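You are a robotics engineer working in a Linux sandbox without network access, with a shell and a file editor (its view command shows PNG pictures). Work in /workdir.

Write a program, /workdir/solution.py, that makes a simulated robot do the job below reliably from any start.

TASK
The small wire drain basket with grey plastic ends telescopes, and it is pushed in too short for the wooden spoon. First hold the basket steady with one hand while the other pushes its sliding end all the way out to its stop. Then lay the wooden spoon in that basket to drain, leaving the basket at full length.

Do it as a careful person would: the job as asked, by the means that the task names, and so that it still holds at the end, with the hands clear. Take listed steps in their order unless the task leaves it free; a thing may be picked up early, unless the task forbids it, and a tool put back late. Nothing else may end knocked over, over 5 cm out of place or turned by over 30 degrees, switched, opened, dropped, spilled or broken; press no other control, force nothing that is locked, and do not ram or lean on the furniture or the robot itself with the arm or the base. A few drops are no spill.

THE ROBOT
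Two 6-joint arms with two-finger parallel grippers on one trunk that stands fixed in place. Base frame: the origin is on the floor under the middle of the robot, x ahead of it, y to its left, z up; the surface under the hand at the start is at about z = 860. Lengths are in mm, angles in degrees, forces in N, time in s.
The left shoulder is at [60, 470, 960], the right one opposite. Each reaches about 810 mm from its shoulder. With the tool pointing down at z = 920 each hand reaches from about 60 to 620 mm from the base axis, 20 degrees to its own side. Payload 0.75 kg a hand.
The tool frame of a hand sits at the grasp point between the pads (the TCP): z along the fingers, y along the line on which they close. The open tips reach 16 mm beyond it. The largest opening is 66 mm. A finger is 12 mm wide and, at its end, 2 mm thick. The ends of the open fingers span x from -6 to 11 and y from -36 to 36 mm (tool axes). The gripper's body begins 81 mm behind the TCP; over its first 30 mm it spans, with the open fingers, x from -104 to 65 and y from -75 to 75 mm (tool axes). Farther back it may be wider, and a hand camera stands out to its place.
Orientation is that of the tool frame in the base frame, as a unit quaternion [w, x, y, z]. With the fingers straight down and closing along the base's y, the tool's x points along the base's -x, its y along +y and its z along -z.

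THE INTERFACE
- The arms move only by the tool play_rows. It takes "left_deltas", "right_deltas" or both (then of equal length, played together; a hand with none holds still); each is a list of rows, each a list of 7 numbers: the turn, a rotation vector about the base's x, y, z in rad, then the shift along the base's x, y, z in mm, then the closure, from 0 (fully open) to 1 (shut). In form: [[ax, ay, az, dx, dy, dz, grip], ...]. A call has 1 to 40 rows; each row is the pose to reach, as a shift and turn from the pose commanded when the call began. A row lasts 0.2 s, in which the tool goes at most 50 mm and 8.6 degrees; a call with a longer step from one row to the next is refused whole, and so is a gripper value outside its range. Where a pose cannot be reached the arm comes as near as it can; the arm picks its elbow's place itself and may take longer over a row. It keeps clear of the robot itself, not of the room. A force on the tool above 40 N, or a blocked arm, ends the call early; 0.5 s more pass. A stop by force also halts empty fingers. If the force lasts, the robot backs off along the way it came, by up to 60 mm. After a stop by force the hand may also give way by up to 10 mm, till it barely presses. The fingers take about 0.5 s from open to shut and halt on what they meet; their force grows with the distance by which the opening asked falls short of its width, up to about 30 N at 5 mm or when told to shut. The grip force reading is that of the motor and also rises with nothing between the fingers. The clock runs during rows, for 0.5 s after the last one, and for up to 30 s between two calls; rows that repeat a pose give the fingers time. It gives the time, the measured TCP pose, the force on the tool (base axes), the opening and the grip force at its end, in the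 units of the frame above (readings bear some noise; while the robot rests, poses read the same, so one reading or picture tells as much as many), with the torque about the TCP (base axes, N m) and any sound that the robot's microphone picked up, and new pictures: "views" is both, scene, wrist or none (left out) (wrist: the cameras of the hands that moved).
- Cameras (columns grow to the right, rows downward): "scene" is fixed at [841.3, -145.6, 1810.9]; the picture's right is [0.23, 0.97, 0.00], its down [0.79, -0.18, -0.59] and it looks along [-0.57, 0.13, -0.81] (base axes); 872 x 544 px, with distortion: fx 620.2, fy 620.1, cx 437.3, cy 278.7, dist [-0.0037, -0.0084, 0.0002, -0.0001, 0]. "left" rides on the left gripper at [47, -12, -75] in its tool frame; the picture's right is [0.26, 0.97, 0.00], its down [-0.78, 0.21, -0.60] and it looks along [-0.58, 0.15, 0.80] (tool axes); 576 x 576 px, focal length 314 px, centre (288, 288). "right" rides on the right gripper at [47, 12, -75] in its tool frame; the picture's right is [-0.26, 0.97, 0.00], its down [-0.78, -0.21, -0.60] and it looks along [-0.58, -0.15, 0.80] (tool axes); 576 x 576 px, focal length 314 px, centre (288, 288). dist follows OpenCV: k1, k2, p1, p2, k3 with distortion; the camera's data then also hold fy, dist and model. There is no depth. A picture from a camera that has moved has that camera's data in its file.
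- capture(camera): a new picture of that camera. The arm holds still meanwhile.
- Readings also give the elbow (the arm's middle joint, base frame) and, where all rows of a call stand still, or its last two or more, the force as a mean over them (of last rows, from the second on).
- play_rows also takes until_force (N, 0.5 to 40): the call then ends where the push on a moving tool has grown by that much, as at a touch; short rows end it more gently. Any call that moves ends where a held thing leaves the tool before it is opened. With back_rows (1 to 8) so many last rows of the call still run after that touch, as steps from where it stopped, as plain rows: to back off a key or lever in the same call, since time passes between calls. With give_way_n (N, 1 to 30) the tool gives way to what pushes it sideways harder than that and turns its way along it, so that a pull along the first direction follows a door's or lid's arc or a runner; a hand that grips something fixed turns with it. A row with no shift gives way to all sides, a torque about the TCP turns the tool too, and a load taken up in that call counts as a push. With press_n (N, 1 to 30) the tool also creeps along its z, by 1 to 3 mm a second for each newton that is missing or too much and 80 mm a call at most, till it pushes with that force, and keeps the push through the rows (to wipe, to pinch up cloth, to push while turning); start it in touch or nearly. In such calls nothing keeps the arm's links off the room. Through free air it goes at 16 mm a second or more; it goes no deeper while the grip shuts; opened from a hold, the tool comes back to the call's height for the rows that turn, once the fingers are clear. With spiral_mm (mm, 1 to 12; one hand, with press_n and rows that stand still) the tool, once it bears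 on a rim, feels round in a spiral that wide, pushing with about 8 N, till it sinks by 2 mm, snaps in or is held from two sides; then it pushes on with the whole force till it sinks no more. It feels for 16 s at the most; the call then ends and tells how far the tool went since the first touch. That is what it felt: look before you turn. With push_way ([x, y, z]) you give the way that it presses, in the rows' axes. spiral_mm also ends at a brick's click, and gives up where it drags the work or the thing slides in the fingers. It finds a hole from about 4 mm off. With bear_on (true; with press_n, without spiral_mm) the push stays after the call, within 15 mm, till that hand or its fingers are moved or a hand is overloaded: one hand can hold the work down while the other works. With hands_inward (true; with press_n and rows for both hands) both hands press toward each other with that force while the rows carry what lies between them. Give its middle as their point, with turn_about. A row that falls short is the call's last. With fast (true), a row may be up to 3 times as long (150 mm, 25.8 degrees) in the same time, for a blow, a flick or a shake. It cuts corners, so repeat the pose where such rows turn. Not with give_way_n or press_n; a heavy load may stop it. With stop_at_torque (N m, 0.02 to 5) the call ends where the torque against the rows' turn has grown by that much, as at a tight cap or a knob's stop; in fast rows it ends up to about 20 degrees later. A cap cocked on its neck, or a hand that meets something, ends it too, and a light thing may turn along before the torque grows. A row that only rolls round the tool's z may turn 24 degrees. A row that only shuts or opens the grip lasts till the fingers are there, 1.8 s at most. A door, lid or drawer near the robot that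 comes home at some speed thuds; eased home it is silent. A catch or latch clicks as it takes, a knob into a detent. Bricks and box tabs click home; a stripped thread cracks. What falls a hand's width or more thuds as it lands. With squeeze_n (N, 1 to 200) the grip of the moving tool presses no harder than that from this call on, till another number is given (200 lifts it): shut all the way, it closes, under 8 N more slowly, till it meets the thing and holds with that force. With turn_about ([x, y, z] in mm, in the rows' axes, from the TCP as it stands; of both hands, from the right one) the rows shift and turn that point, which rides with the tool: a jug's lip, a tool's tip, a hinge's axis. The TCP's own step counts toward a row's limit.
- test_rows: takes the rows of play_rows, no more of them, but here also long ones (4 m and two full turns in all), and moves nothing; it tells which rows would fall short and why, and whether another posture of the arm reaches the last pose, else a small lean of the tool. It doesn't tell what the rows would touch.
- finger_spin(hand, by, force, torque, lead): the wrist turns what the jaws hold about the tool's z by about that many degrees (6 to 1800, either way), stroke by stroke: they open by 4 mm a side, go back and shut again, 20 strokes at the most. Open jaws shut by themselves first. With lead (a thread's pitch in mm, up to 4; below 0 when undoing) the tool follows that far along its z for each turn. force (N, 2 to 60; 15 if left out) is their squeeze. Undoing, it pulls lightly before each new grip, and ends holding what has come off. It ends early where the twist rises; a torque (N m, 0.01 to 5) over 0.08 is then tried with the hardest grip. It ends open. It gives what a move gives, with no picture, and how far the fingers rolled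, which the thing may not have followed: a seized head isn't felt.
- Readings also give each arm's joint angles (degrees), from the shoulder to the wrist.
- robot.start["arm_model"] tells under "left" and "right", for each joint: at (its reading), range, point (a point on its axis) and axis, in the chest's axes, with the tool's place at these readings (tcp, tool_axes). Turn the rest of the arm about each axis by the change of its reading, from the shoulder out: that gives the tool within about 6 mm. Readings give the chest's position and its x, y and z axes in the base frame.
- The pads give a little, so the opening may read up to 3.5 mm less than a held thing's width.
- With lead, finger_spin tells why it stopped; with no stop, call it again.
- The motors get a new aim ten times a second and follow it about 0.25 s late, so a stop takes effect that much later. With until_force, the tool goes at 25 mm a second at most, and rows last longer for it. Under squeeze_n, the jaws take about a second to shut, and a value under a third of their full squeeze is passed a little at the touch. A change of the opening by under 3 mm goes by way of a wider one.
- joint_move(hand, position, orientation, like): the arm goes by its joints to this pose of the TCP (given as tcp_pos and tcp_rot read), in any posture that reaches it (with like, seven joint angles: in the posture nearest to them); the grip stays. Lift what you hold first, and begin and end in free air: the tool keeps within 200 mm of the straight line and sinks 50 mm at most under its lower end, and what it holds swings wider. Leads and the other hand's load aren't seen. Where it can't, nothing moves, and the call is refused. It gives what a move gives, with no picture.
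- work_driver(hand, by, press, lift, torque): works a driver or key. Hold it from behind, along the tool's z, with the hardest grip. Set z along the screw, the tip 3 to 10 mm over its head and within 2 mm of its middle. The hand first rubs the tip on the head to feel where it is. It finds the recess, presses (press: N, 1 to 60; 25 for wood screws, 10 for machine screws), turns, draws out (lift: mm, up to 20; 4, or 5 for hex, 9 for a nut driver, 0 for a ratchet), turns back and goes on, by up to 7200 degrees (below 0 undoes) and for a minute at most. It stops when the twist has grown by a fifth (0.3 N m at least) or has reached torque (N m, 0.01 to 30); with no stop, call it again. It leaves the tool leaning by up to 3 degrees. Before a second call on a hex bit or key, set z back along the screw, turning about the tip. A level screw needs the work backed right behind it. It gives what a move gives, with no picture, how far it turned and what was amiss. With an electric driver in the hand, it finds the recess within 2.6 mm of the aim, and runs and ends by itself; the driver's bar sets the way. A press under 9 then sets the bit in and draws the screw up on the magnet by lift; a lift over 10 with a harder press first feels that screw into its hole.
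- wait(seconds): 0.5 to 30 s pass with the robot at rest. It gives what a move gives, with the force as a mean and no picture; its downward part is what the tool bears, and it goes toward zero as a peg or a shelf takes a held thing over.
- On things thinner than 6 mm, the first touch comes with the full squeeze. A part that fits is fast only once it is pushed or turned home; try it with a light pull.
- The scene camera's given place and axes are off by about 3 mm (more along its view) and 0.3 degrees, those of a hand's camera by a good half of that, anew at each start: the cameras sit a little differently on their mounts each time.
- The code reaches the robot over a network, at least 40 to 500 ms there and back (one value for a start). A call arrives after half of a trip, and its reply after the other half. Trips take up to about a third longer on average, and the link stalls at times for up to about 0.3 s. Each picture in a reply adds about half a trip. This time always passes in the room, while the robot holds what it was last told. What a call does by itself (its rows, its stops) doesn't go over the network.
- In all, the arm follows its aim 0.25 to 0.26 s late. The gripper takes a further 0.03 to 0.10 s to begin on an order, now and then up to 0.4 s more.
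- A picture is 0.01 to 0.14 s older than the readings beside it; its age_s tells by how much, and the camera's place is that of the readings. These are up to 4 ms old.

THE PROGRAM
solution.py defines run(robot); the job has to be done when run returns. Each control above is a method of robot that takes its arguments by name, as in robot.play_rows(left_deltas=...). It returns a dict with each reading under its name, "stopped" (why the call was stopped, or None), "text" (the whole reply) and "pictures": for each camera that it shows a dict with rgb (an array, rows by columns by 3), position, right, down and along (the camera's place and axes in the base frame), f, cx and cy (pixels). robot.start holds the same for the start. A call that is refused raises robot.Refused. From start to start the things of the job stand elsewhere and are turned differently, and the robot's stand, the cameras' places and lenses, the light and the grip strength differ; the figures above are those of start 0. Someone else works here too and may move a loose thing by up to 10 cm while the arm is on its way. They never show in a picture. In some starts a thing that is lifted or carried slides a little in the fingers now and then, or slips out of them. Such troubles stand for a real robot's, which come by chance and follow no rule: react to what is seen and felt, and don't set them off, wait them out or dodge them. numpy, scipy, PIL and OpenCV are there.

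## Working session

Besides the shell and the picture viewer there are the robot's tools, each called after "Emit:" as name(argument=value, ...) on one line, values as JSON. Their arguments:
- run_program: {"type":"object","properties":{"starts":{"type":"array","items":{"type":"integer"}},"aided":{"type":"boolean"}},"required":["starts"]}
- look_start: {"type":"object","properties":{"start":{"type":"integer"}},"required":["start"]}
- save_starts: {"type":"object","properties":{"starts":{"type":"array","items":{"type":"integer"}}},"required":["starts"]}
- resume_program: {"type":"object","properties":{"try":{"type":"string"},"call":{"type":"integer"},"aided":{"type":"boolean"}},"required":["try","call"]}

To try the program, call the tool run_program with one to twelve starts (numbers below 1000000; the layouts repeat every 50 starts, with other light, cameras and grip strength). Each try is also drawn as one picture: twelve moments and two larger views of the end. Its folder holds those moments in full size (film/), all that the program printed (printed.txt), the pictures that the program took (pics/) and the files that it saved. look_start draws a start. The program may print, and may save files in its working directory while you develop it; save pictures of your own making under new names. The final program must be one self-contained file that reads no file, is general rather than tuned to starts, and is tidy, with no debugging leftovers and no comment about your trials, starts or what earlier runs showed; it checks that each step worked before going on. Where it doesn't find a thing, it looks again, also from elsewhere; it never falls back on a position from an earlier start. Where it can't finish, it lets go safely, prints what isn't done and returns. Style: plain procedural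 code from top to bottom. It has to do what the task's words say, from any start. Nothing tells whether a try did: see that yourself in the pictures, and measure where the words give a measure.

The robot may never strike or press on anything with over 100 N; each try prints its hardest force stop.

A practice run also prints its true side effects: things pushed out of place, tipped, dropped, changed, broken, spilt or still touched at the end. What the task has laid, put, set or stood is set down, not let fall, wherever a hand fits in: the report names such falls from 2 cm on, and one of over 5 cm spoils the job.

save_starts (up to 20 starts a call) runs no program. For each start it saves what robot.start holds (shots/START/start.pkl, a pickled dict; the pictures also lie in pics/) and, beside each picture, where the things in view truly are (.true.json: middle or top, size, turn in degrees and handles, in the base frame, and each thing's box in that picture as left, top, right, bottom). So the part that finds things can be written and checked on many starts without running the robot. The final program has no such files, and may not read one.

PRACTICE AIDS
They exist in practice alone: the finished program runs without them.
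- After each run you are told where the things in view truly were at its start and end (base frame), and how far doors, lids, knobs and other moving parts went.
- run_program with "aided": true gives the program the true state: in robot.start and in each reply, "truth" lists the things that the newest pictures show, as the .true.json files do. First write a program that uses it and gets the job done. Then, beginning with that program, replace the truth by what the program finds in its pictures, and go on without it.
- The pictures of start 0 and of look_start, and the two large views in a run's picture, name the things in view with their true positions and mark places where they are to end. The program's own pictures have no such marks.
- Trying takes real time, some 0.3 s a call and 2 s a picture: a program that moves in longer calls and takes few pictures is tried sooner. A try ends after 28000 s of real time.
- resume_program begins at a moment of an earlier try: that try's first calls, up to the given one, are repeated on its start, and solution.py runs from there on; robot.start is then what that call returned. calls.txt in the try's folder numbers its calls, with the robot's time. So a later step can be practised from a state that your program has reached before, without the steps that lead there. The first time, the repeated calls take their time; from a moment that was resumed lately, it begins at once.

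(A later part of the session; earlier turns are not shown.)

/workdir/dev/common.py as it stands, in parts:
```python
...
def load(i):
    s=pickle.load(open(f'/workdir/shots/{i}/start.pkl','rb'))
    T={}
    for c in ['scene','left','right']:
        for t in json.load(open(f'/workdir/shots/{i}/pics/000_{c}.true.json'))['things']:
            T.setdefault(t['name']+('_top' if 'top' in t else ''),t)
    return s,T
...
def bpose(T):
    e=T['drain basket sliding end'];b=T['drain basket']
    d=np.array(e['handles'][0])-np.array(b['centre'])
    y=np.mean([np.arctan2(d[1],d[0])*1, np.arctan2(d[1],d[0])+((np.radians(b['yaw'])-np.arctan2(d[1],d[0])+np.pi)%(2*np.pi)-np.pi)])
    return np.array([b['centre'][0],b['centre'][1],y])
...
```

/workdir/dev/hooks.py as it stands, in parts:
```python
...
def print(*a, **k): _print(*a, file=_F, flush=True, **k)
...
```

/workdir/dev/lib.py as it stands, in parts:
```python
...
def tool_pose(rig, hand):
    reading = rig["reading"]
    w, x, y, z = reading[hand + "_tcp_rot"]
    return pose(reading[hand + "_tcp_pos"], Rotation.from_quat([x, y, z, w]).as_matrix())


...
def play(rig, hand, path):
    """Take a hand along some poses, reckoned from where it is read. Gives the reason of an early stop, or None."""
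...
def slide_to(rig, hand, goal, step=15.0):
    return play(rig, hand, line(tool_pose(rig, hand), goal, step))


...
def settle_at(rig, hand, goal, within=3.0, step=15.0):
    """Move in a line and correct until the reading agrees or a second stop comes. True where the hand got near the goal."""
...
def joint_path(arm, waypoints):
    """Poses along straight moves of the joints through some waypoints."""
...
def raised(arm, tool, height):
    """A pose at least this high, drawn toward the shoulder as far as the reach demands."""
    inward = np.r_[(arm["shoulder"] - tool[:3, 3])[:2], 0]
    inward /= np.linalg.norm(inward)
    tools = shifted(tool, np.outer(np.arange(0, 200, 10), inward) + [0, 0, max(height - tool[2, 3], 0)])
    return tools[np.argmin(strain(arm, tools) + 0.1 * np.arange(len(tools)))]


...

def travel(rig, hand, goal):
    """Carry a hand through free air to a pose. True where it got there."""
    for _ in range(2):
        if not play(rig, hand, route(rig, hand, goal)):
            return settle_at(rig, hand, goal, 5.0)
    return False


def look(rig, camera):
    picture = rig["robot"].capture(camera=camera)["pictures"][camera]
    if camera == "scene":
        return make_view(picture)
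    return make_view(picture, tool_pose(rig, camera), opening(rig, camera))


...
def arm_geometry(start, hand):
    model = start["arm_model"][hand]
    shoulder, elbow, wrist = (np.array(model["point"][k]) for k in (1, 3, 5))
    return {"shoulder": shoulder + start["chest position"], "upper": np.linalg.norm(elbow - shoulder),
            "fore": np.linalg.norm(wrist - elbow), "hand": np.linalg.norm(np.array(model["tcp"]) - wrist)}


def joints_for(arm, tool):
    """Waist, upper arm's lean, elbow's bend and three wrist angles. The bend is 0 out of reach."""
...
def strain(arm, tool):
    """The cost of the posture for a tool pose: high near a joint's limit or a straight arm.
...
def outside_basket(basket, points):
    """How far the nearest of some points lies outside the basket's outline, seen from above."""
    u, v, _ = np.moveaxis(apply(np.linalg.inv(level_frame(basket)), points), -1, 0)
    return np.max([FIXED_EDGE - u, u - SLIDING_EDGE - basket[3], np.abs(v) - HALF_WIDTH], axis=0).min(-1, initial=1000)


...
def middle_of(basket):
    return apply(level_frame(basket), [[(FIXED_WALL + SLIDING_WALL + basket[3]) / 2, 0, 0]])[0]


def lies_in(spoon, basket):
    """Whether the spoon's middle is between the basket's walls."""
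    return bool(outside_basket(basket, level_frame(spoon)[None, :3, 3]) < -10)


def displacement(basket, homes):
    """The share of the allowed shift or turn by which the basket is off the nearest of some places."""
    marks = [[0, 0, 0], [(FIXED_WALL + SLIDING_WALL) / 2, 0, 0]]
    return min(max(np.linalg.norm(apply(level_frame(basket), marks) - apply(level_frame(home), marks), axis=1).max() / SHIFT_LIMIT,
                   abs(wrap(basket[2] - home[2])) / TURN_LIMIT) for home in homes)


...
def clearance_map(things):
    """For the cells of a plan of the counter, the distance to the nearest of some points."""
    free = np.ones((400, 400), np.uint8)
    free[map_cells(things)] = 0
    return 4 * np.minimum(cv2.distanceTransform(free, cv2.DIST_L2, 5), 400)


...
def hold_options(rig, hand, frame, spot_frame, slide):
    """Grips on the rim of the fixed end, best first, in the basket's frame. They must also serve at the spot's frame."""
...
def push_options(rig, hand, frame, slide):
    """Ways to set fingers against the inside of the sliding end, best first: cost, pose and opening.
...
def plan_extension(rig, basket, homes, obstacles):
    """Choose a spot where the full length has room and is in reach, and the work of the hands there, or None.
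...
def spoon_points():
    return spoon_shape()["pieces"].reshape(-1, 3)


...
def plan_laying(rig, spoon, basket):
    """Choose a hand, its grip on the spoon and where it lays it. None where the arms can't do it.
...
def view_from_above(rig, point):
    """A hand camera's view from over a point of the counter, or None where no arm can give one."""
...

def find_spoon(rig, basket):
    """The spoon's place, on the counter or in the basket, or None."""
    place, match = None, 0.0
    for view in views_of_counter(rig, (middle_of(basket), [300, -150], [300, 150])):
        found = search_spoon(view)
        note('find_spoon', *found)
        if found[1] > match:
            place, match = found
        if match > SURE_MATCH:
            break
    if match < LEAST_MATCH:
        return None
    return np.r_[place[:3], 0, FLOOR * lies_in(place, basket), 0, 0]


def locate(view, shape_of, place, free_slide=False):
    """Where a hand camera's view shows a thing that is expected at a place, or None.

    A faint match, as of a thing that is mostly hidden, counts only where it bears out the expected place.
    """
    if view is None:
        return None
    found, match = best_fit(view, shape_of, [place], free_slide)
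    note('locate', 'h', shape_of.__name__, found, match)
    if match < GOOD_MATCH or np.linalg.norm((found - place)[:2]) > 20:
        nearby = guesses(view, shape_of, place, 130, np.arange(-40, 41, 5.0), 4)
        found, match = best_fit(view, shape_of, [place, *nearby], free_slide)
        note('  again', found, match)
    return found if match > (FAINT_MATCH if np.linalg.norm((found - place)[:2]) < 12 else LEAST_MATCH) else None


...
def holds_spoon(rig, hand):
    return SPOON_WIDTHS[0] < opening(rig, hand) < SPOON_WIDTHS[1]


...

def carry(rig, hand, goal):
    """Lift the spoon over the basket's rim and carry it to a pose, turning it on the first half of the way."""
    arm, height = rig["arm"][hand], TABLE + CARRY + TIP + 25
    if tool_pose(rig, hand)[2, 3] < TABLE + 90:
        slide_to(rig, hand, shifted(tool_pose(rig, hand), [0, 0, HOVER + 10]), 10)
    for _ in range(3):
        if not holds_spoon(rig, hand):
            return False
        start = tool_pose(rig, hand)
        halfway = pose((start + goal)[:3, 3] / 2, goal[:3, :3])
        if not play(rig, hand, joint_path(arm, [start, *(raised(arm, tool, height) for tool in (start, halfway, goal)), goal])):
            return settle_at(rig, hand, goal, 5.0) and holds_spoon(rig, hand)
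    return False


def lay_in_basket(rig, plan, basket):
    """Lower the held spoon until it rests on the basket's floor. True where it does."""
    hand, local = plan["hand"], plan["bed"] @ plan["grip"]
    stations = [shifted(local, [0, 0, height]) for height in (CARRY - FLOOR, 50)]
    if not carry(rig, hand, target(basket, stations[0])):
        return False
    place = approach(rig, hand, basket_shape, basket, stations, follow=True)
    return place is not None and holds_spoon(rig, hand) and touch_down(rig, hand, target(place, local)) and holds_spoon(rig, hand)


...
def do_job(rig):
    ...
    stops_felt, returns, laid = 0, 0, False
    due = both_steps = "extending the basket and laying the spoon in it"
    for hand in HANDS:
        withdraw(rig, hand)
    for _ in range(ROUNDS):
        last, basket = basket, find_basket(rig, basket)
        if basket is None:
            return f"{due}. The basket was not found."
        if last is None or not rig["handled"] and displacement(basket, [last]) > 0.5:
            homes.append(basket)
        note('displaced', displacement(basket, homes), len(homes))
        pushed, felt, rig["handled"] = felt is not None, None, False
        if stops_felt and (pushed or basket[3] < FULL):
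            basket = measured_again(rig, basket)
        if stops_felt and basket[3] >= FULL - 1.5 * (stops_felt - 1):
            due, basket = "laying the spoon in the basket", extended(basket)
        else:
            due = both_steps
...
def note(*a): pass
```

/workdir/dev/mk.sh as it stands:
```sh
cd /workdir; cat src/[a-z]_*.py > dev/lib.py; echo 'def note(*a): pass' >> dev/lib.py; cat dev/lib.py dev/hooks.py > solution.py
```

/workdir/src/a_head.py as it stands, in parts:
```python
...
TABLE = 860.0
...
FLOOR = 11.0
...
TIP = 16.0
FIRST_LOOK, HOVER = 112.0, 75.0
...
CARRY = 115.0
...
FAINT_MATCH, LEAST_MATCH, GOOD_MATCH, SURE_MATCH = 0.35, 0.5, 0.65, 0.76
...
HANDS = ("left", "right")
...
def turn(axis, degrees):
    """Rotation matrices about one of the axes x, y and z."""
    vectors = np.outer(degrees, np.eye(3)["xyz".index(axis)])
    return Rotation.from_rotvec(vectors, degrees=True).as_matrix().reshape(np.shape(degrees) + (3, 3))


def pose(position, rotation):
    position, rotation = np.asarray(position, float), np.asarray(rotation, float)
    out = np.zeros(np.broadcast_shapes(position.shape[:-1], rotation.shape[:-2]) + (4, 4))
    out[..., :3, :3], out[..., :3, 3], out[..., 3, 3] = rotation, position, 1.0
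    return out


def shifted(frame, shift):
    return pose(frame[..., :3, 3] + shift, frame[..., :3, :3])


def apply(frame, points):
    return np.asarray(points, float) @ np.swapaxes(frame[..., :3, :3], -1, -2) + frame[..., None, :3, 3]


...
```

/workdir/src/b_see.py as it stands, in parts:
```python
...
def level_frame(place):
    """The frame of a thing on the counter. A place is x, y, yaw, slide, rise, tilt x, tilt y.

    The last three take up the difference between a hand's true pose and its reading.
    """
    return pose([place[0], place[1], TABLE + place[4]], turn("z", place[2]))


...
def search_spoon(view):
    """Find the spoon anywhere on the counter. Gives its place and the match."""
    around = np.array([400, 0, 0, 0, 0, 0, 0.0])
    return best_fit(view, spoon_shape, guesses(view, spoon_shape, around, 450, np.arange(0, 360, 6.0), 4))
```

View /workdir/runs/022_start39/film.png

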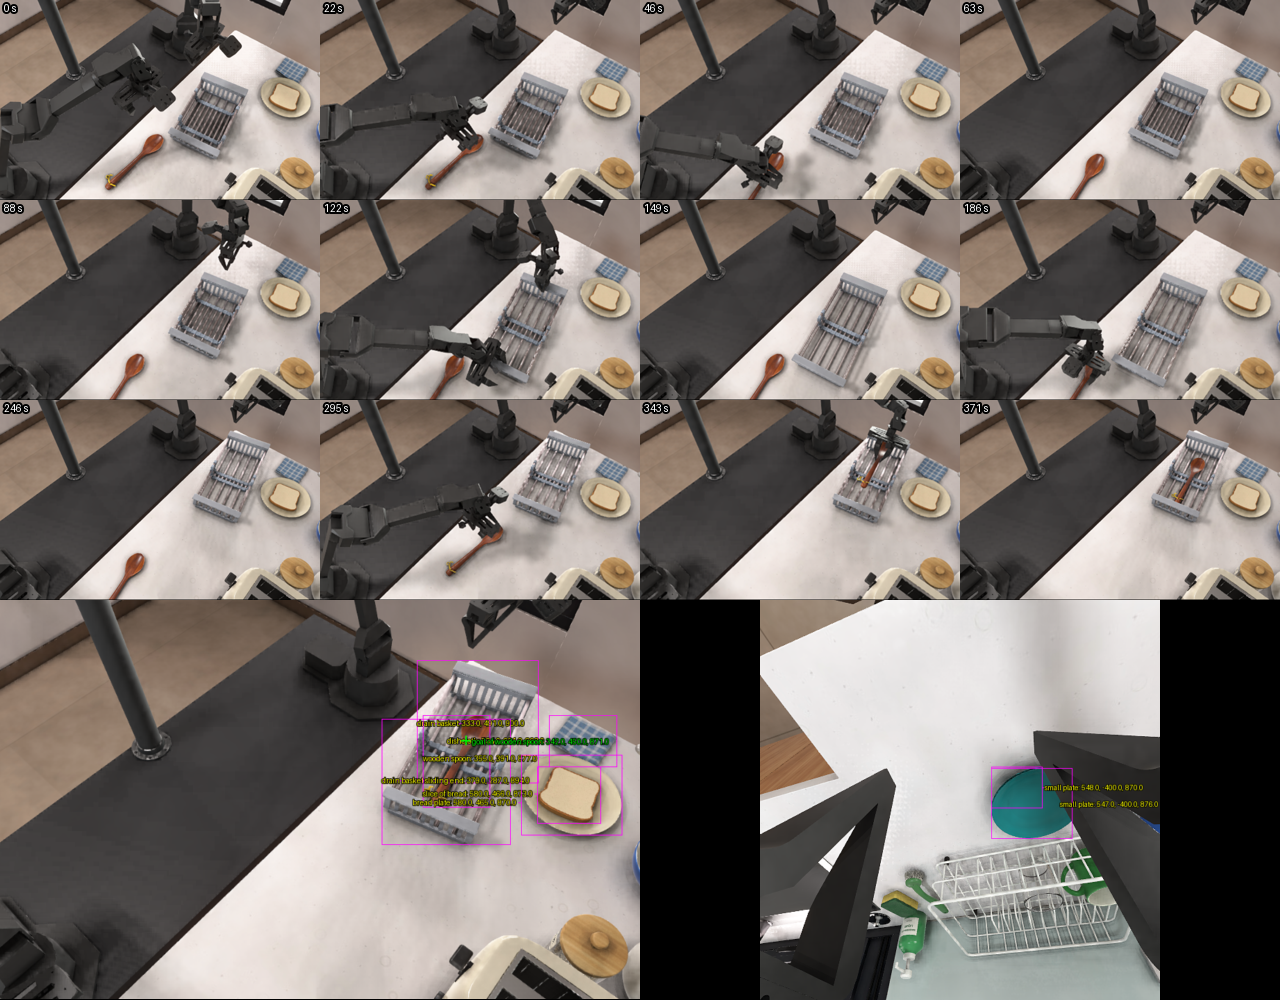

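View /workdir/runs/022_start108/film.png

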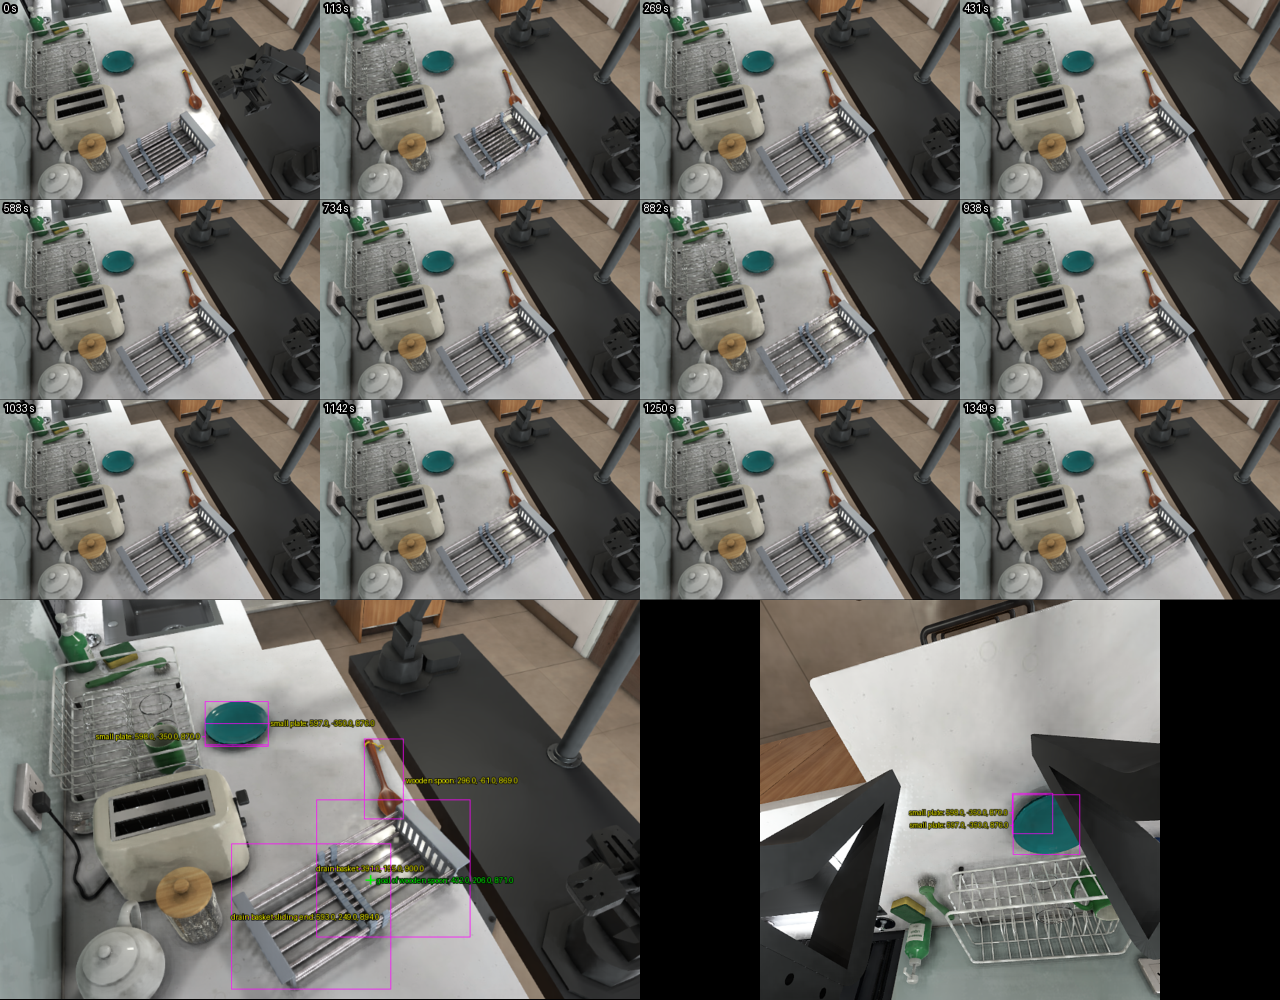

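```bash
cd /workdir && for s in 119 102 129 124; do echo == $s; grep -E "^(room|extend|find_basket|held|displ|move|released|  push|  backed|rods)|stopped|force|blocked|REFUSED" runs/022_start$s/debug.txt | grep -v TEXT | cut -c1-150 | awk '!/^  push/ || /,1[01][0-9] S|^  push -[1-9][0-9]/' | head -42; done; ls -la dev/*.pkl shots | head
```

```text
== 119
find_basket [415.2 99.8 -31.8 0.2 0.0 0.0 0.0] 0.82  | B411,96,-32,-0 S285,-213,869,-44,0
displaced 0.00 1 
room -50.40 
room then 10.89 0.82 
extend right 11.06 26 [-35.0 12.0 24.0] 
held 30.00  | B412,95,-32,-0 S285,-213,869,-44,0
  [34] t=87.6 l n=3 d=[ 6  0 -2] pos=[612.2, 35.3, 936.2] F=[ 13 -10   2] w=25.8  stopped in row 3 (left hand): the force on the tool passed its limit
  push -15.36 2.67 6.80  | B386,94,-11,86 S285,-213,869,-44,0
  push -14.84 0.52 8.62  | B388,93,-11,86 S285,-213,869,-44,0
  push -12.44 2.39 11.40  | B390,94,-10,89 S285,-213,869,-44,0
  backed 11.19 
find_basket [391.4 101.2 -10.2 89.7 0.0 0.0 0.0] 0.66  | B389,94,-10,90 S285,-213,869,-44,0
displaced 0.72 1 
room -20.42 
room then -4.32 0.86 
extend right 13.57 26 [-19.3 -1.3 2.4] 
held 31.70  | B390,94,-10,89 S285,-213,869,-44,0
  push -6.37 5.52 1.12  | B373,90,-8,102 S285,-213,869,-44,0
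  push -1.61 4.76 1.22  | B373,90,-8,106 S285,-213,869,-44,0
  push 2.54 4.15 1.88  | B374,90,-8,110 S285,-213,869,-44,0
  push 2.70 0.16 6.15  | B377,89,-8,110 S285,-213,869,-44,0
  push 2.54 -0.16 10.67  | B382,87,-8,110 S285,-213,869,-44,0
  backed 1.08  | B373,92,-7,110 S285,-213,869,-44,0
find_basket [373.9 97.0 -7.0 110.1 0.0 0.0 0.0] 0.63  | B372,92,-7,110 S285,-213,869,-44,0
displaced 0.83 1 
move right 5.45 False [-20.0 0.0 16.0] [0.0 0.0 -1.0] [311.6 -90.0 860.0] 
released True 
find_basket [373.5 95.6 -6.8 110.3 0.0 0.0 0.0] 0.63 
displaced 0.84 1 
move left 3.15 True [-26.5 0.0 17.5] [0.4 0.0 -0.9] [97.5 0.0 11.0] 
released False 
find_basket [374.1 97.9 -7.2 110.0 0.0 0.0 0.0] 0.64 
displaced 0.82 1 
move right 8.65 False [-20.0 0.0 16.0] [0.0 0.0 -1.0] [374.9 -150.0 860.0] 
released True  | B372,92,-7,110 S374,-153,869,-53,0
find_basket [374.0 97.2 -7.0 110.1 0.0 0.0 0.0] 0.63 
displaced 0.83 1 
move left 4.88 True [-29.4 0.0 17.1] [0.6 0.0 -0.8] [97.5 -12.0 11.0] 
released True  | B372,92,-7,110 S468,62,876,-5,1
find_basket [373.3 94.9 -7.0 110.3 0.0 0.0 0.0] 0.57 
displaced 0.84 1 
== 102
find_basket [426.5 73.7 1.9 -0.0 0.0 0.0 0.0] 0.79  | B421,67,2,-0 S295,-188,869,-90,0
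displaced 0.00 1 
move right 7.15 False [-20.0 0.0 16.0] [0.0 0.0 -1.0] [289.1 -150.0 860.0] 
released True 
find_basket [426.6 73.9 1.8 -0.0 0.0 0.0 0.0] 0.78 
displaced 0.00 1 
room -42.40 
room then 16.75 0.60 
extend right 6.92 26 [-12.0 11.8 18.0] 
held 33.30  | B422,67,2,-0 S289,-158,869,-70,0
  push -7.46 7.78 4.43  | B418,75,19,100 S289,-158,869,-70,0
  push -1.74 5.72 4.62  | B418,75,18,106 S289,-158,869,-70,0
  [89] t=198.9 l n=3 d=[6 1 0] pos=[673.9, 151.2, 932.3] F=[13 -8  3] w=26.1  stopped in row 3 (left hand): the force on the tool passed its limit at 
  push 2.46 4.20 5.30  | B419,74,18,110 S289,-158,869,-70,0
  push 1.24 -1.22 6.79  | B421,72,18,110 S289,-158,869,-70,0
  push 0.95 -0.29 9.44  | B423,71,18,110 S289,-158,869,-70,0
  backed 8.35  | B422,72,18,110 S289,-158,869,-70,0
find_basket [427.2 79.3 18.0 109.6 0.0 0.0 0.0] 0.81  | B421,72,18,110 S289,-158,869,-70,0
displaced 0.54 1 
move left 1.93 True [-24.9 0.0 17.4] [0.3 0.0 -1.0] [85.5 12.0 11.0] 
  [128] t=305.0 l n=3 d=[-1 -3 20] pos=[286.1, -130.1, 887.4] F=[-2  4 -1] w=49.8  stopped in row 3 (left hand): the force on the tool passed its limi
released True  | B421,72,18,110 S498,111,876,17,1
find_basket [427.0 79.7 17.9 109.5 0.0 0.0 0.0] 0.76 
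displaced 0.53 1 
== 129
find_basket [498.5 146.2 20.3 -0.2 0.0 0.0 0.0] 0.88  | B494,147,20,-0 S339,-199,869,-61,0
displaced 0.00 1 
room -23.30 
room then 64.96 0.60 
extend right 5.44 26 [-12.0 0.0 18.0] 
held 29.50  | B493,146,20,0 S339,-199,869,-61,0
  push -6.04 6.43 1.41  | B494,140,35,101 S339,-199,869,-61,0
  push -1.06 4.98 1.50  | B494,140,35,106 S339,-199,869,-61,0
  push 3.63 4.70 1.64  | B495,140,35,110 S339,-199,869,-61,0
  push 3.83 0.24 3.64  | B498,138,34,110 S339,-199,869,-61,0
  backed 3.72 
find_basket [500.8 138.1 34.2 109.8 0.0 0.0 0.0] 0.85  | B497,139,34,110 S339,-199,869,-61,0
displaced 0.46 1 
move right 4.62 False [-20.0 0.0 16.0] [0.0 0.0 -1.0] [345.3 -90.0 860.0] 
released True 
find_basket [500.8 138.1 34.2 109.8 0.0 0.0 0.0] 0.85 
displaced 0.46 1 
move left 2.35 True [-26.5 0.0 17.5] [0.4 0.0 -0.9] [85.5 0.0 11.0] 
released False 
find_basket [500.8 138.1 34.2 109.9 0.0 0.0 0.0] 0.84 
displaced 0.46 1 
move left 3.30 True [-24.9 0.0 17.4] [0.3 0.0 -1.0] [85.5 0.0 11.0] 
  [135] t=260.7 l n=11 d=[ 0  1 88] pos=[357.3, -49.3, 949.9] F=[  8 -11   5] w=0.0  stopped in row 11 (left hand): the held thing left the tool; the 
released False 
find_basket [500.7 138.1 34.2 109.9 0.0 0.0 0.0] 0.84 
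displaced 0.46 1 
move left 3.82 True [-24.9 0.0 17.4] [0.3 0.0 -1.0] [85.5 0.0 11.0] 
released True  | B497,139,34,110 S573,185,877,22,1
find_basket [501.0 137.8 34.2 109.9 0.0 0.0 0.0] 0.76 
displaced 0.46 1 
== 124
find_basket [375.5 231.1 -28.0 0.4 0.0 0.0 0.0] 0.93  | B378,224,-28,-0 S274,-185,869,-74,0
displaced 0.00 1 
room -30.40 
room then 14.69 0.83 
extend left 12.04 sh [-12.0 24.0 24.0] 
held 31.70  | B379,223,-28,-0 S274,-185,869,-74,0
find_basket [362.0 247.1 -6.7 -0.3 0.0 0.0 0.0] 0.93  | B364,239,-7,-0 S274,-185,869,-74,0
displaced 0.71 1 
room -3.30 
room then 15.74 0.83 
extend right 7.79 0 [1.5 8.0 2.7] 
held 29.70  | B363,239,-7,-0 S274,-185,869,-74,0
  push -11.63 5.65 7.60  | B371,245,-5,95 S274,-185,869,-74,0
  push -5.97 5.66 8.01  | B371,245,-5,101 S274,-185,869,-74,0
  push -0.40 5.56 8.41  | B372,245,-5,106 S274,-185,869,-74,0
  push 3.05 3.45 9.82  | B373,244,-5,110 S274,-185,869,-74,0
  push 3.96 0.91 14.19  | B378,242,-6,110 S274,-185,869,-74,0
  backed 7.08  | B371,245,-5,110 S274,-185,869,-74,0
find_basket [367.8 253.5 -5.0 109.4 0.0 0.0 0.0] 0.93  | B370,245,-5,110 S274,-185,869,-74,0
displaced 0.77 1 
move right 2.95 False [-20.0 0.0 16.0] [0.0 0.0 -1.0] [276.9 -60.0 860.0] 
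released True 
find_basket [367.8 253.5 -5.0 109.3 0.0 0.0 0.0] 0.93 
displaced 0.77 1 
move left 0.43 True [-21.7 0.0 16.6] [0.1 0.0 -1.0] [97.5 0.0 11.0] 
released True  | B369,246,-5,110 S473,229,877,-4,2
find_basket [367.2 254.2 -5.0 109.3 0.0 0.0 0.0] 0.89 
displaced 0.79 1 
-rw-r--r--  1 agent agent 13817662 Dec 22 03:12 dev/D.pkl

shots:
total 168
drwxr-xr-x 42 agent agent 4096 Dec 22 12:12 .
drwxr-xr-x 11 agent agent 4096 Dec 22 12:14 ..
drwxr-xr-x  3 agent agent 4096 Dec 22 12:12 0
drwxr-xr-x  3 agent agent 4096 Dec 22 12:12 1
drwxr-xr-x  3 agent agent 4096 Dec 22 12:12 10
drwxr-xr-x  3 agent agent 4096 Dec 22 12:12 11
```

```bash
cd /workdir && cat dev/t_all.py | head -30; OMP_NUM_THREADS=1 python3 - <<'E'
import sys; sys.path.insert(0,'dev')
from views import *
s,T=load(39);arm=arm_geometry(s,'right');rig={'arm':{h:arm_geometry(s,h) for h in HANDS},'failed':{h:[] for h in HANDS}}
b=np.array([392.6,204.7,-78,110,0,0,0]);sp=np.array([330.7,-235,-79.4,0,0,0,0])
p=plan_laying(rig,sp,b);print(p['hand'],p['cost'],p['grip'][:3,2:].round(1).T)
start=shifted(level_frame(sp)@p['grip'],[0,0,85]);goal=level_frame(b)@shifted(p['bed']@p['grip'],[0,0,CARRY-FLOOR])
h=TABLE+CARRY+TIP+25;half=pose((start+goal)[:3,3]/2,goal[:3,:3])
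W=[start,*(raised(arm,t,h) for t in (start,half,goal)),goal];print(joints_for(arm,np.array(W)).round())
for t in joint_path(arm,W)[::3]:
    P=apply(t@np.linalg.inv(p['grip']),spoon_points());k=P[:,2].argmin();print(t[:3,3].round(),'lowest',(P[k]-[0,0,TABLE]).round(),'outside',round(float(outside_basket(b,P[k:k+1]))))
E
```

```text
import sys,time; sys.path.insert(0,'dev')
from common import *
from lib import *
out=[]
for i in range(int(sys.argv[1]),40,2):
    s,T=load(i);tr=bpose(T);t=T['wooden spoon']
    rig={'arm':{h:arm_geometry(s,h) for h in HANDS},'failed':{h:[] for h in HANDS}}
    b=np.array([tr[0],tr[1],np.degrees(tr[2]),0,0,0,0]);sp=np.array([*t['centre'][:2],t['yaw'],0,0,0,0])
    lo=lookout(rig, apply(level_frame(b), [[SLIDING_EDGE + TRAVEL / 2, 0, 0]])[0])
    p=plan_extension(rig,b,b,np.zeros((0,3)));q=plan_laying(rig,sp,extended(p['spot'])) if p else None
    out.append(f"{i}:{lo['cost']:.1f}/{p['cost'] if p else -1:.1f}/{q['cost'] if q else -1:.1f}{'' if q and 'bed' in q else 's'}")
print(' '.join(out))
right 6.259614538119262 [[  0.5   0.   -0.9]
 [-28.    0.   17.4]]
[[ 56.  30.  78. -21.  94. 137.]
 [ 56.  27.  71. -21. 103. 134.]
 [ 45.  24.  75.  22.  58. -47.]
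 [ 51.  43.  45.  17.  67. -37.]
 [ 51.  55.  28.  17.  71. -35.]]
[ 326. -207.  989.] lowest [ 303. -148.  112.] outside 68
[ 327. -199. 1009.] lowest [ 382. -337.  120.] outside 221
[ 328. -187. 1001.] lowest [ 419. -310.   90.] outside 202
[ 329. -173.  995.] lowest [ 445. -260.   63.] outside 159
[ 332. -158.  991.] lowest [ 460. -202.   44.] outside 105
[ 334. -144.  989.] lowest [ 466. -140.   35.] outside 46
[ 338. -129.  990.] lowest [464. -86.  38.] outside -8
[ 343. -115.  993.] lowest [454. -29.  52.] outside -65
[ 350. -101.  998.] lowest [438.  18.  75.] outside -87
[ 357.  -89. 1004.] lowest [419.  55. 102.] outside -88
[ 367.  -78. 1013.] lowest [397.  68. 130.] outside -69
[ 386.  -23. 1019.] lowest [405. 126. 142.] outside -89
[ 405.   43. 1005.] lowest [411. -20. 128.] outside -64
```

```bash
cd /workdir && cat > dev/ed.py <<'E'
def sub(p,a,b):
    s=open(p).read();assert s.count(a)==1,(p,a,s.count(a));open(p,'w').write(s.replace(a,b))
def between(p,a,b,new):
    s=open(p).read();i=s.index(a);j=s.index(b,i) if b else len(s);open(p,'w').write(s[:i]+new+s[j:])
h='src/a_head.py';v='src/b_see.py';c='src/c_move.py';d='src/d_plan.py';e='src/e_plan2.py';f='src/f_job.py'
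E
python3 - <<'E'
import sys; sys.path.insert(0,'dev')
from ed import *
sub(c,'''def travel(rig''','''def level_route(arm, start, goal, height):
    """A path at a height that keeps a held thing level, turning it about the vertical on the first half of the way."""
    change = goal[:3, :3] @ start[:3, :3].T
    yaw = np.degrees(np.arctan2(change[1, 0] - change[0, 1], change[0, 0] + change[1, 1]))
    tilt = Rotation.from_matrix(turn("z", -yaw) @ change).as_rotvec()
    options = []
    for angle in (yaw, yaw - 360 * np.sign(yaw)):
        shares = np.linspace(0, 1, int(abs(angle) / 25) + 2)
        axes = turn("z", angle * shares) @ Rotation.from_rotvec(np.outer(shares, tilt)).as_matrix() @ start[:3, :3]
        turning = pose(start[:3, 3] + np.outer(shares / 2, (goal - start)[:3, 3]), axes)
        options.append(np.array([start, *(raised(arm, tool, height) for tool in (*turning, goal)), goal]))
    return joint_path(arm, min(options, key=lambda waypoints: np.abs(np.diff(joints_for(arm, waypoints), axis=0)).max()))


def travel(rig''')
between(f,'def carry','def lay_in_basket','''def carry(rig, hand, goal):
    """Lift the spoon over the basket's rim and carry it to a pose. True where it arrived in the hand."""
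    if tool_pose(rig, hand)[2, 3] < TABLE + 90:
        slide_to(rig, hand, shifted(tool_pose(rig, hand), [0, 0, HOVER + 10]), 10)
    for _ in range(3):
        if not holds_spoon(rig, hand):
            return False
        if not play(rig, hand, level_route(rig["arm"][hand], tool_pose(rig, hand), goal, TABLE + CARRY + TIP + 30)):
            return settle_at(rig, hand, goal, 5.0) and holds_spoon(rig, hand)
    return False


''')
between(f,'def find_spoon','def locate','''def find_spoon(rig, basket):
    """The spoon's place, on the counter or in the basket, or None.

    An unsure sighting is looked at from straight above. A hand camera's sighting counts for
    less the farther aside it lies.
    """
    place, match = search_spoon(look(rig, "scene"))
    note('find_spoon', place, match)
    points, looked_at = [middle_of(basket)[:2], [300, -150], [300, 150]], []
    while match <= SURE_MATCH and points and len(looked_at) < 6:
        unchecked = match > FAINT_MATCH and all(np.linalg.norm(place[:2] - point) > 50 for point in looked_at)
        looked_at.append(place[:2] if unchecked else points.pop(0))
        view = view_from_above(rig, looked_at[-1])
        if view is not None:
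            found, quality = search_spoon(view)
            note('find_spoon', found, quality)
            quality -= min(np.linalg.norm(found[:2] - looked_at[-1]) / 600, 0.3)
            if quality > match:
                place, match = found, quality
    if match < LEAST_MATCH:
        return None
    return np.r_[place[:3], 0, FLOOR * lies_in(place, basket), 0, 0]


''')
sub(f,'''        if last is None or not rig["handled"] and displacement(basket, [last]) > 0.5:
''','''        if last is None or not rig["handled"] and 0.5 < displacement(basket, [last]) < 2.5:
''')
E
sh dev/mk.sh; cat > dev/t_carry.py <<'E'
import sys,time; sys.path.insert(0,'dev')
from common import *
from lib import *
rng=np.random.default_rng(int(sys.argv[1]));out=[]
def check(rig,p,sp,b):
    arm=rig['arm'][p['hand']];start=shifted(level_frame(sp)@p['grip'],[0,0,85])
    goal=level_frame(b)@shifted(p['bed']@p['grip'],[0,0,CARRY-FLOOR]) if 'bed' in p else shifted(p['spot']@p['grip'],[0,0,60])
    path=level_route(arm,start,goal,TABLE+CARRY+TIP+30);F=path@np.linalg.inv(p['grip']);P=apply(F,spoon_points())
    near=outside_basket(b,P.reshape(-1,1,3)).reshape(P.shape[:2])<25
    low=np.where(near,P[...,2]-TABLE,999).min();tilt=np.degrees(np.abs(np.arcsin(F[:,2,0]))).max()
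    turned=abs(np.unwrap(np.arctan2(F[:,1,0],F[:,0,0]))[[0,-1]]@[-1,1])*57.3;high=P[...,2]<TABLE+200
    return f"{'B' if 'bed' in p else 's'}{p['cost']:.0f}({low:.0f},{tilt:.0f},{turned:.0f},{strain(arm,path).max():.0f})"
for i in range(39-int(sys.argv[1]),-1,-2):
    s,T=load(i);tr=bpose(T);t=T['wooden spoon']
    rig={'arm':{h:arm_geometry(s,h) for h in HANDS},'failed':{h:[] for h in HANDS}}
    b=np.array([tr[0],tr[1],np.degrees(tr[2]),110,0,0,0]);o=[]
    for k in range(2):
        for _ in range(50):
            sp=np.array([*t['centre'][:2],t['yaw'],0,0,0,0.])
            if k or _: sp[:3]+=[rng.uniform(-20,70),rng.uniform(-80,80),rng.uniform(-15,15)]
            if outside_basket(b,apply(level_frame(sp),spoon_points()))>12: break
        x=''
        for _ in range(3):
            p=plan_laying(rig,sp,b)
            if p is None: x+='NONE';break
            x+=check(rig,p,sp,b)
            if 'bed' in p: break
            sp=np.r_[p['spot'][:2,3],np.degrees(np.arctan2(p['spot'][1,0],p['spot'][0,0])),0,0,0,0]
        o.append(x)
    print(i,' | '.join(o),flush=True)
E
(OMP_NUM_THREADS=1 timeout 560 python3 dev/t_carry.py 0 > dev/o0.txt 2>&1 &  OMP_NUM_THREADS=1 timeout 560 python3 dev/t_carry.py 1 > dev/o1.txt 2>&1; wait); cat dev/o0.txt dev/o1.txt
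```

```text
39 B3(113,0,15,1) | B1(115,0,3,0)
37 B4(115,1,66,0) | B2(115,0,65,0)
35 B3(115,0,12,1) | B3(115,0,11,1)
33 B2(113,1,1,0) | B2(113,0,13,0)
31 B3(113,2,35,0) | B2(115,0,130,1)
29 s4(999,0,15,0)B2(115,0,84,0) | s6(999,0,0,0)B2(115,0,61,0)
27 s6(999,0,0,0)B1(115,0,85,0) | s9(999,0,0,0)B6(115,1,79,1)
25 s3(999,0,15,0)B0(115,0,10,0) | B2(115,1,10,0)
23 B1(105,0,123,0) | B5(112,0,25,0)
21 B1(115,0,17,0) | B0(115,0,26,0)
19 s4(999,0,0,0)B1(115,0,12,0) | B4(115,0,16,0)
17 B3(115,0,101,0) | B2(115,1,86,0)
15 B5(115,1,106,1) | B5(115,1,106,1)
13 B1(115,0,8,0) | s4(999,0,0,0)B1(115,0,6,0)
11 B0(115,0,11,0) | B2(113,0,5,0)
9 B2(115,0,31,1) | B1(115,0,23,0)
7 B4(115,0,4,0) | B5(115,0,9,0)
5 B2(113,0,6,0) | B1(115,0,14,0)
3 B2(113,1,61,0) | B3(113,1,50,1)
1 B4(115,0,4,0) | B4(115,0,9,0)
38 B5(115,1,148,1) | B8(113,0,3,1)
36 B4(115,0,15,1) | B3(115,0,2,1)
34 B1(115,1,13,0) | B0(115,0,13,0)
32 B1(115,0,118,0) | B6(113,1,121,1)
30 B2(115,0,1,0) | B2(115,0,188,1)
28 B1(115,0,8,0) | B1(115,0,7,0)
26 s5(999,0,15,0)B1(115,0,35,0) | s10(999,0,15,0)B6(115,1,15,101)
24 s3(999,0,15,0)B0(115,0,68,0) | s3(999,0,15,0)B0(115,0,54,0)
22 B1(115,0,102,0) | s3(999,0,15,0)B1(115,0,247,0)
20 B1(115,0,17,0) | B2(115,0,4,0)
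18 B1(115,0,10,0) | B1(115,0,9,0)
16 B1(115,0,17,0) | B0(115,0,6,0)
14 B3(113,1,193,0) | B2(115,0,30,0)
12 B1(115,0,6,0) | B4(115,1,10,0)
10 B4(115,0,14,0) | B2(113,2,23,0)
8 B1(115,0,242,0) | B3(113,1,242,0)
6 B0(115,0,3,0) | B2(113,1,12,0)
4 B1(115,0,17,0) | B1(115,0,2,0)
2 B5(114,1,80,0) | s13(999,0,15,0)B8(112,1,55,3)
0 B1(115,1,9,0) | B1(115,1,14,0)
```

```bash
cd /workdir && cat src_021/[a-z]_*.py > dev/lib21.py && cat > dev/t_none.py <<'E'
import sys,time; sys.path.insert(0,'dev')
from common import *
from lib import *
import lib21
np.set_printoptions(suppress=True,linewidth=200)
rng=np.random.default_rng(1)
for i in range(1,16,2):
    s,T=load(i);tr=bpose(T)
    rig={'arm':{h:arm_geometry(s,h) for h in HANDS},'failed':{h:[] for h in HANDS},'clearance':clearance_map(np.zeros((0,3)))}
    home=np.array([tr[0],tr[1],np.degrees(tr[2]),0,0,0,0])
    for k in range(4):
        b=home+np.r_[rng.normal(0,7,2),0,0,0,0,0];h=b
        if k>0: a=rng.uniform(0,6.28);b=b+np.r_[100*np.cos(a),100*np.sin(a),rng.uniform(-15,15),0,0,0,0]
print(h[:3].round(),b[:3].round(), 'fixed end',apply(level_frame(b),[[-103,0,0],[280,0,0]]).round())
for hand in HANDS:
    o=hold_options(rig,hand,level_frame(b),level_frame(b),0);o2=lib21.hold_options(rig,hand,level_frame(b),level_frame(b),0);p=push_options(rig,hand,level_frame(b),0)
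    print(hand,'hold',[round(x[0],1) for x in o[:1]],'old',[round(x[0],1) for x in o2[:1]],'push',[round(x[0],1) for x in p[:1]])
p=lib21.plan_extension(rig,b,h,np.zeros((0,3)));print('old',p and (p['cost'],p['holder'],'touch' in p,(p['spot']-b)[:3]))
p=plan_extension(rig,b,[h],np.zeros((0,3)));print('one home',p and (p['cost'],p['holder'],'touch' in p,(p['spot']-b)[:3]))
E
OMP_NUM_THREADS=1 python3 dev/t_none.py; python3 - <<'E'
import sys; sys.path.insert(0,'/workdir/dev')
import os; os.chdir('/workdir')
from common import *
print([(i,*np.round([*bpose(load(i)[1])[:2],np.degrees(bpose(load(i)[1])[2])]).astype(int).tolist()) for i in range(40)])
E
```

```text
[523.  54. 176.] [613.  99. 169.] fixed end [[714.  78. 860.]
 [338. 153. 860.]]
left hold [] old [] push [np.float64(0.4)]
right hold [] old [] push [np.float64(3.0)]
old None
one home None
[(0, 451, 157, 104), (1, 522, 82, -92), (2, 421, 67, 2), (3, 439, 174, -175), (4, 465, 144, -79), (5, 506, 232, -106), (6, 488, 10, 87), (7, 500, -94, 98), (8, 491, 225, 13), (9, 464, -35, 106), (10, 441, 130, -105), (11, 526, 93, 83), (12, 489, 176, 84), (13, 488, 25, 88), (14, 453, 80, -104), (15, 511, 55, 176), (16, 455, -31, 89), (17, 389, 153, -162), (18, 467, 141, -94), (19, 411, 96, -32), (20, 489, 90, 102), (21, 460, 31, 103), (22, 501, 263, 17), (23, 442, 27, -131), (24, 378, 223, -28), (25, 467, 17, 91), (26, 476, 100, 128), (27, 453, 118, 8), (28, 447, 5, -76), (29, 494, 147, 20), (30, 453, 82, -83), (31, 487, 139, -127), (32, 396, 188, 31), (33, 454, 230, -91), (34, 449, 144, -90), (35, 510, 117, -90), (36, 510, 117, -90), (37, 493, 120, 179), (38, 508, -103, 70), (39, 390, 210, -78)]
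```

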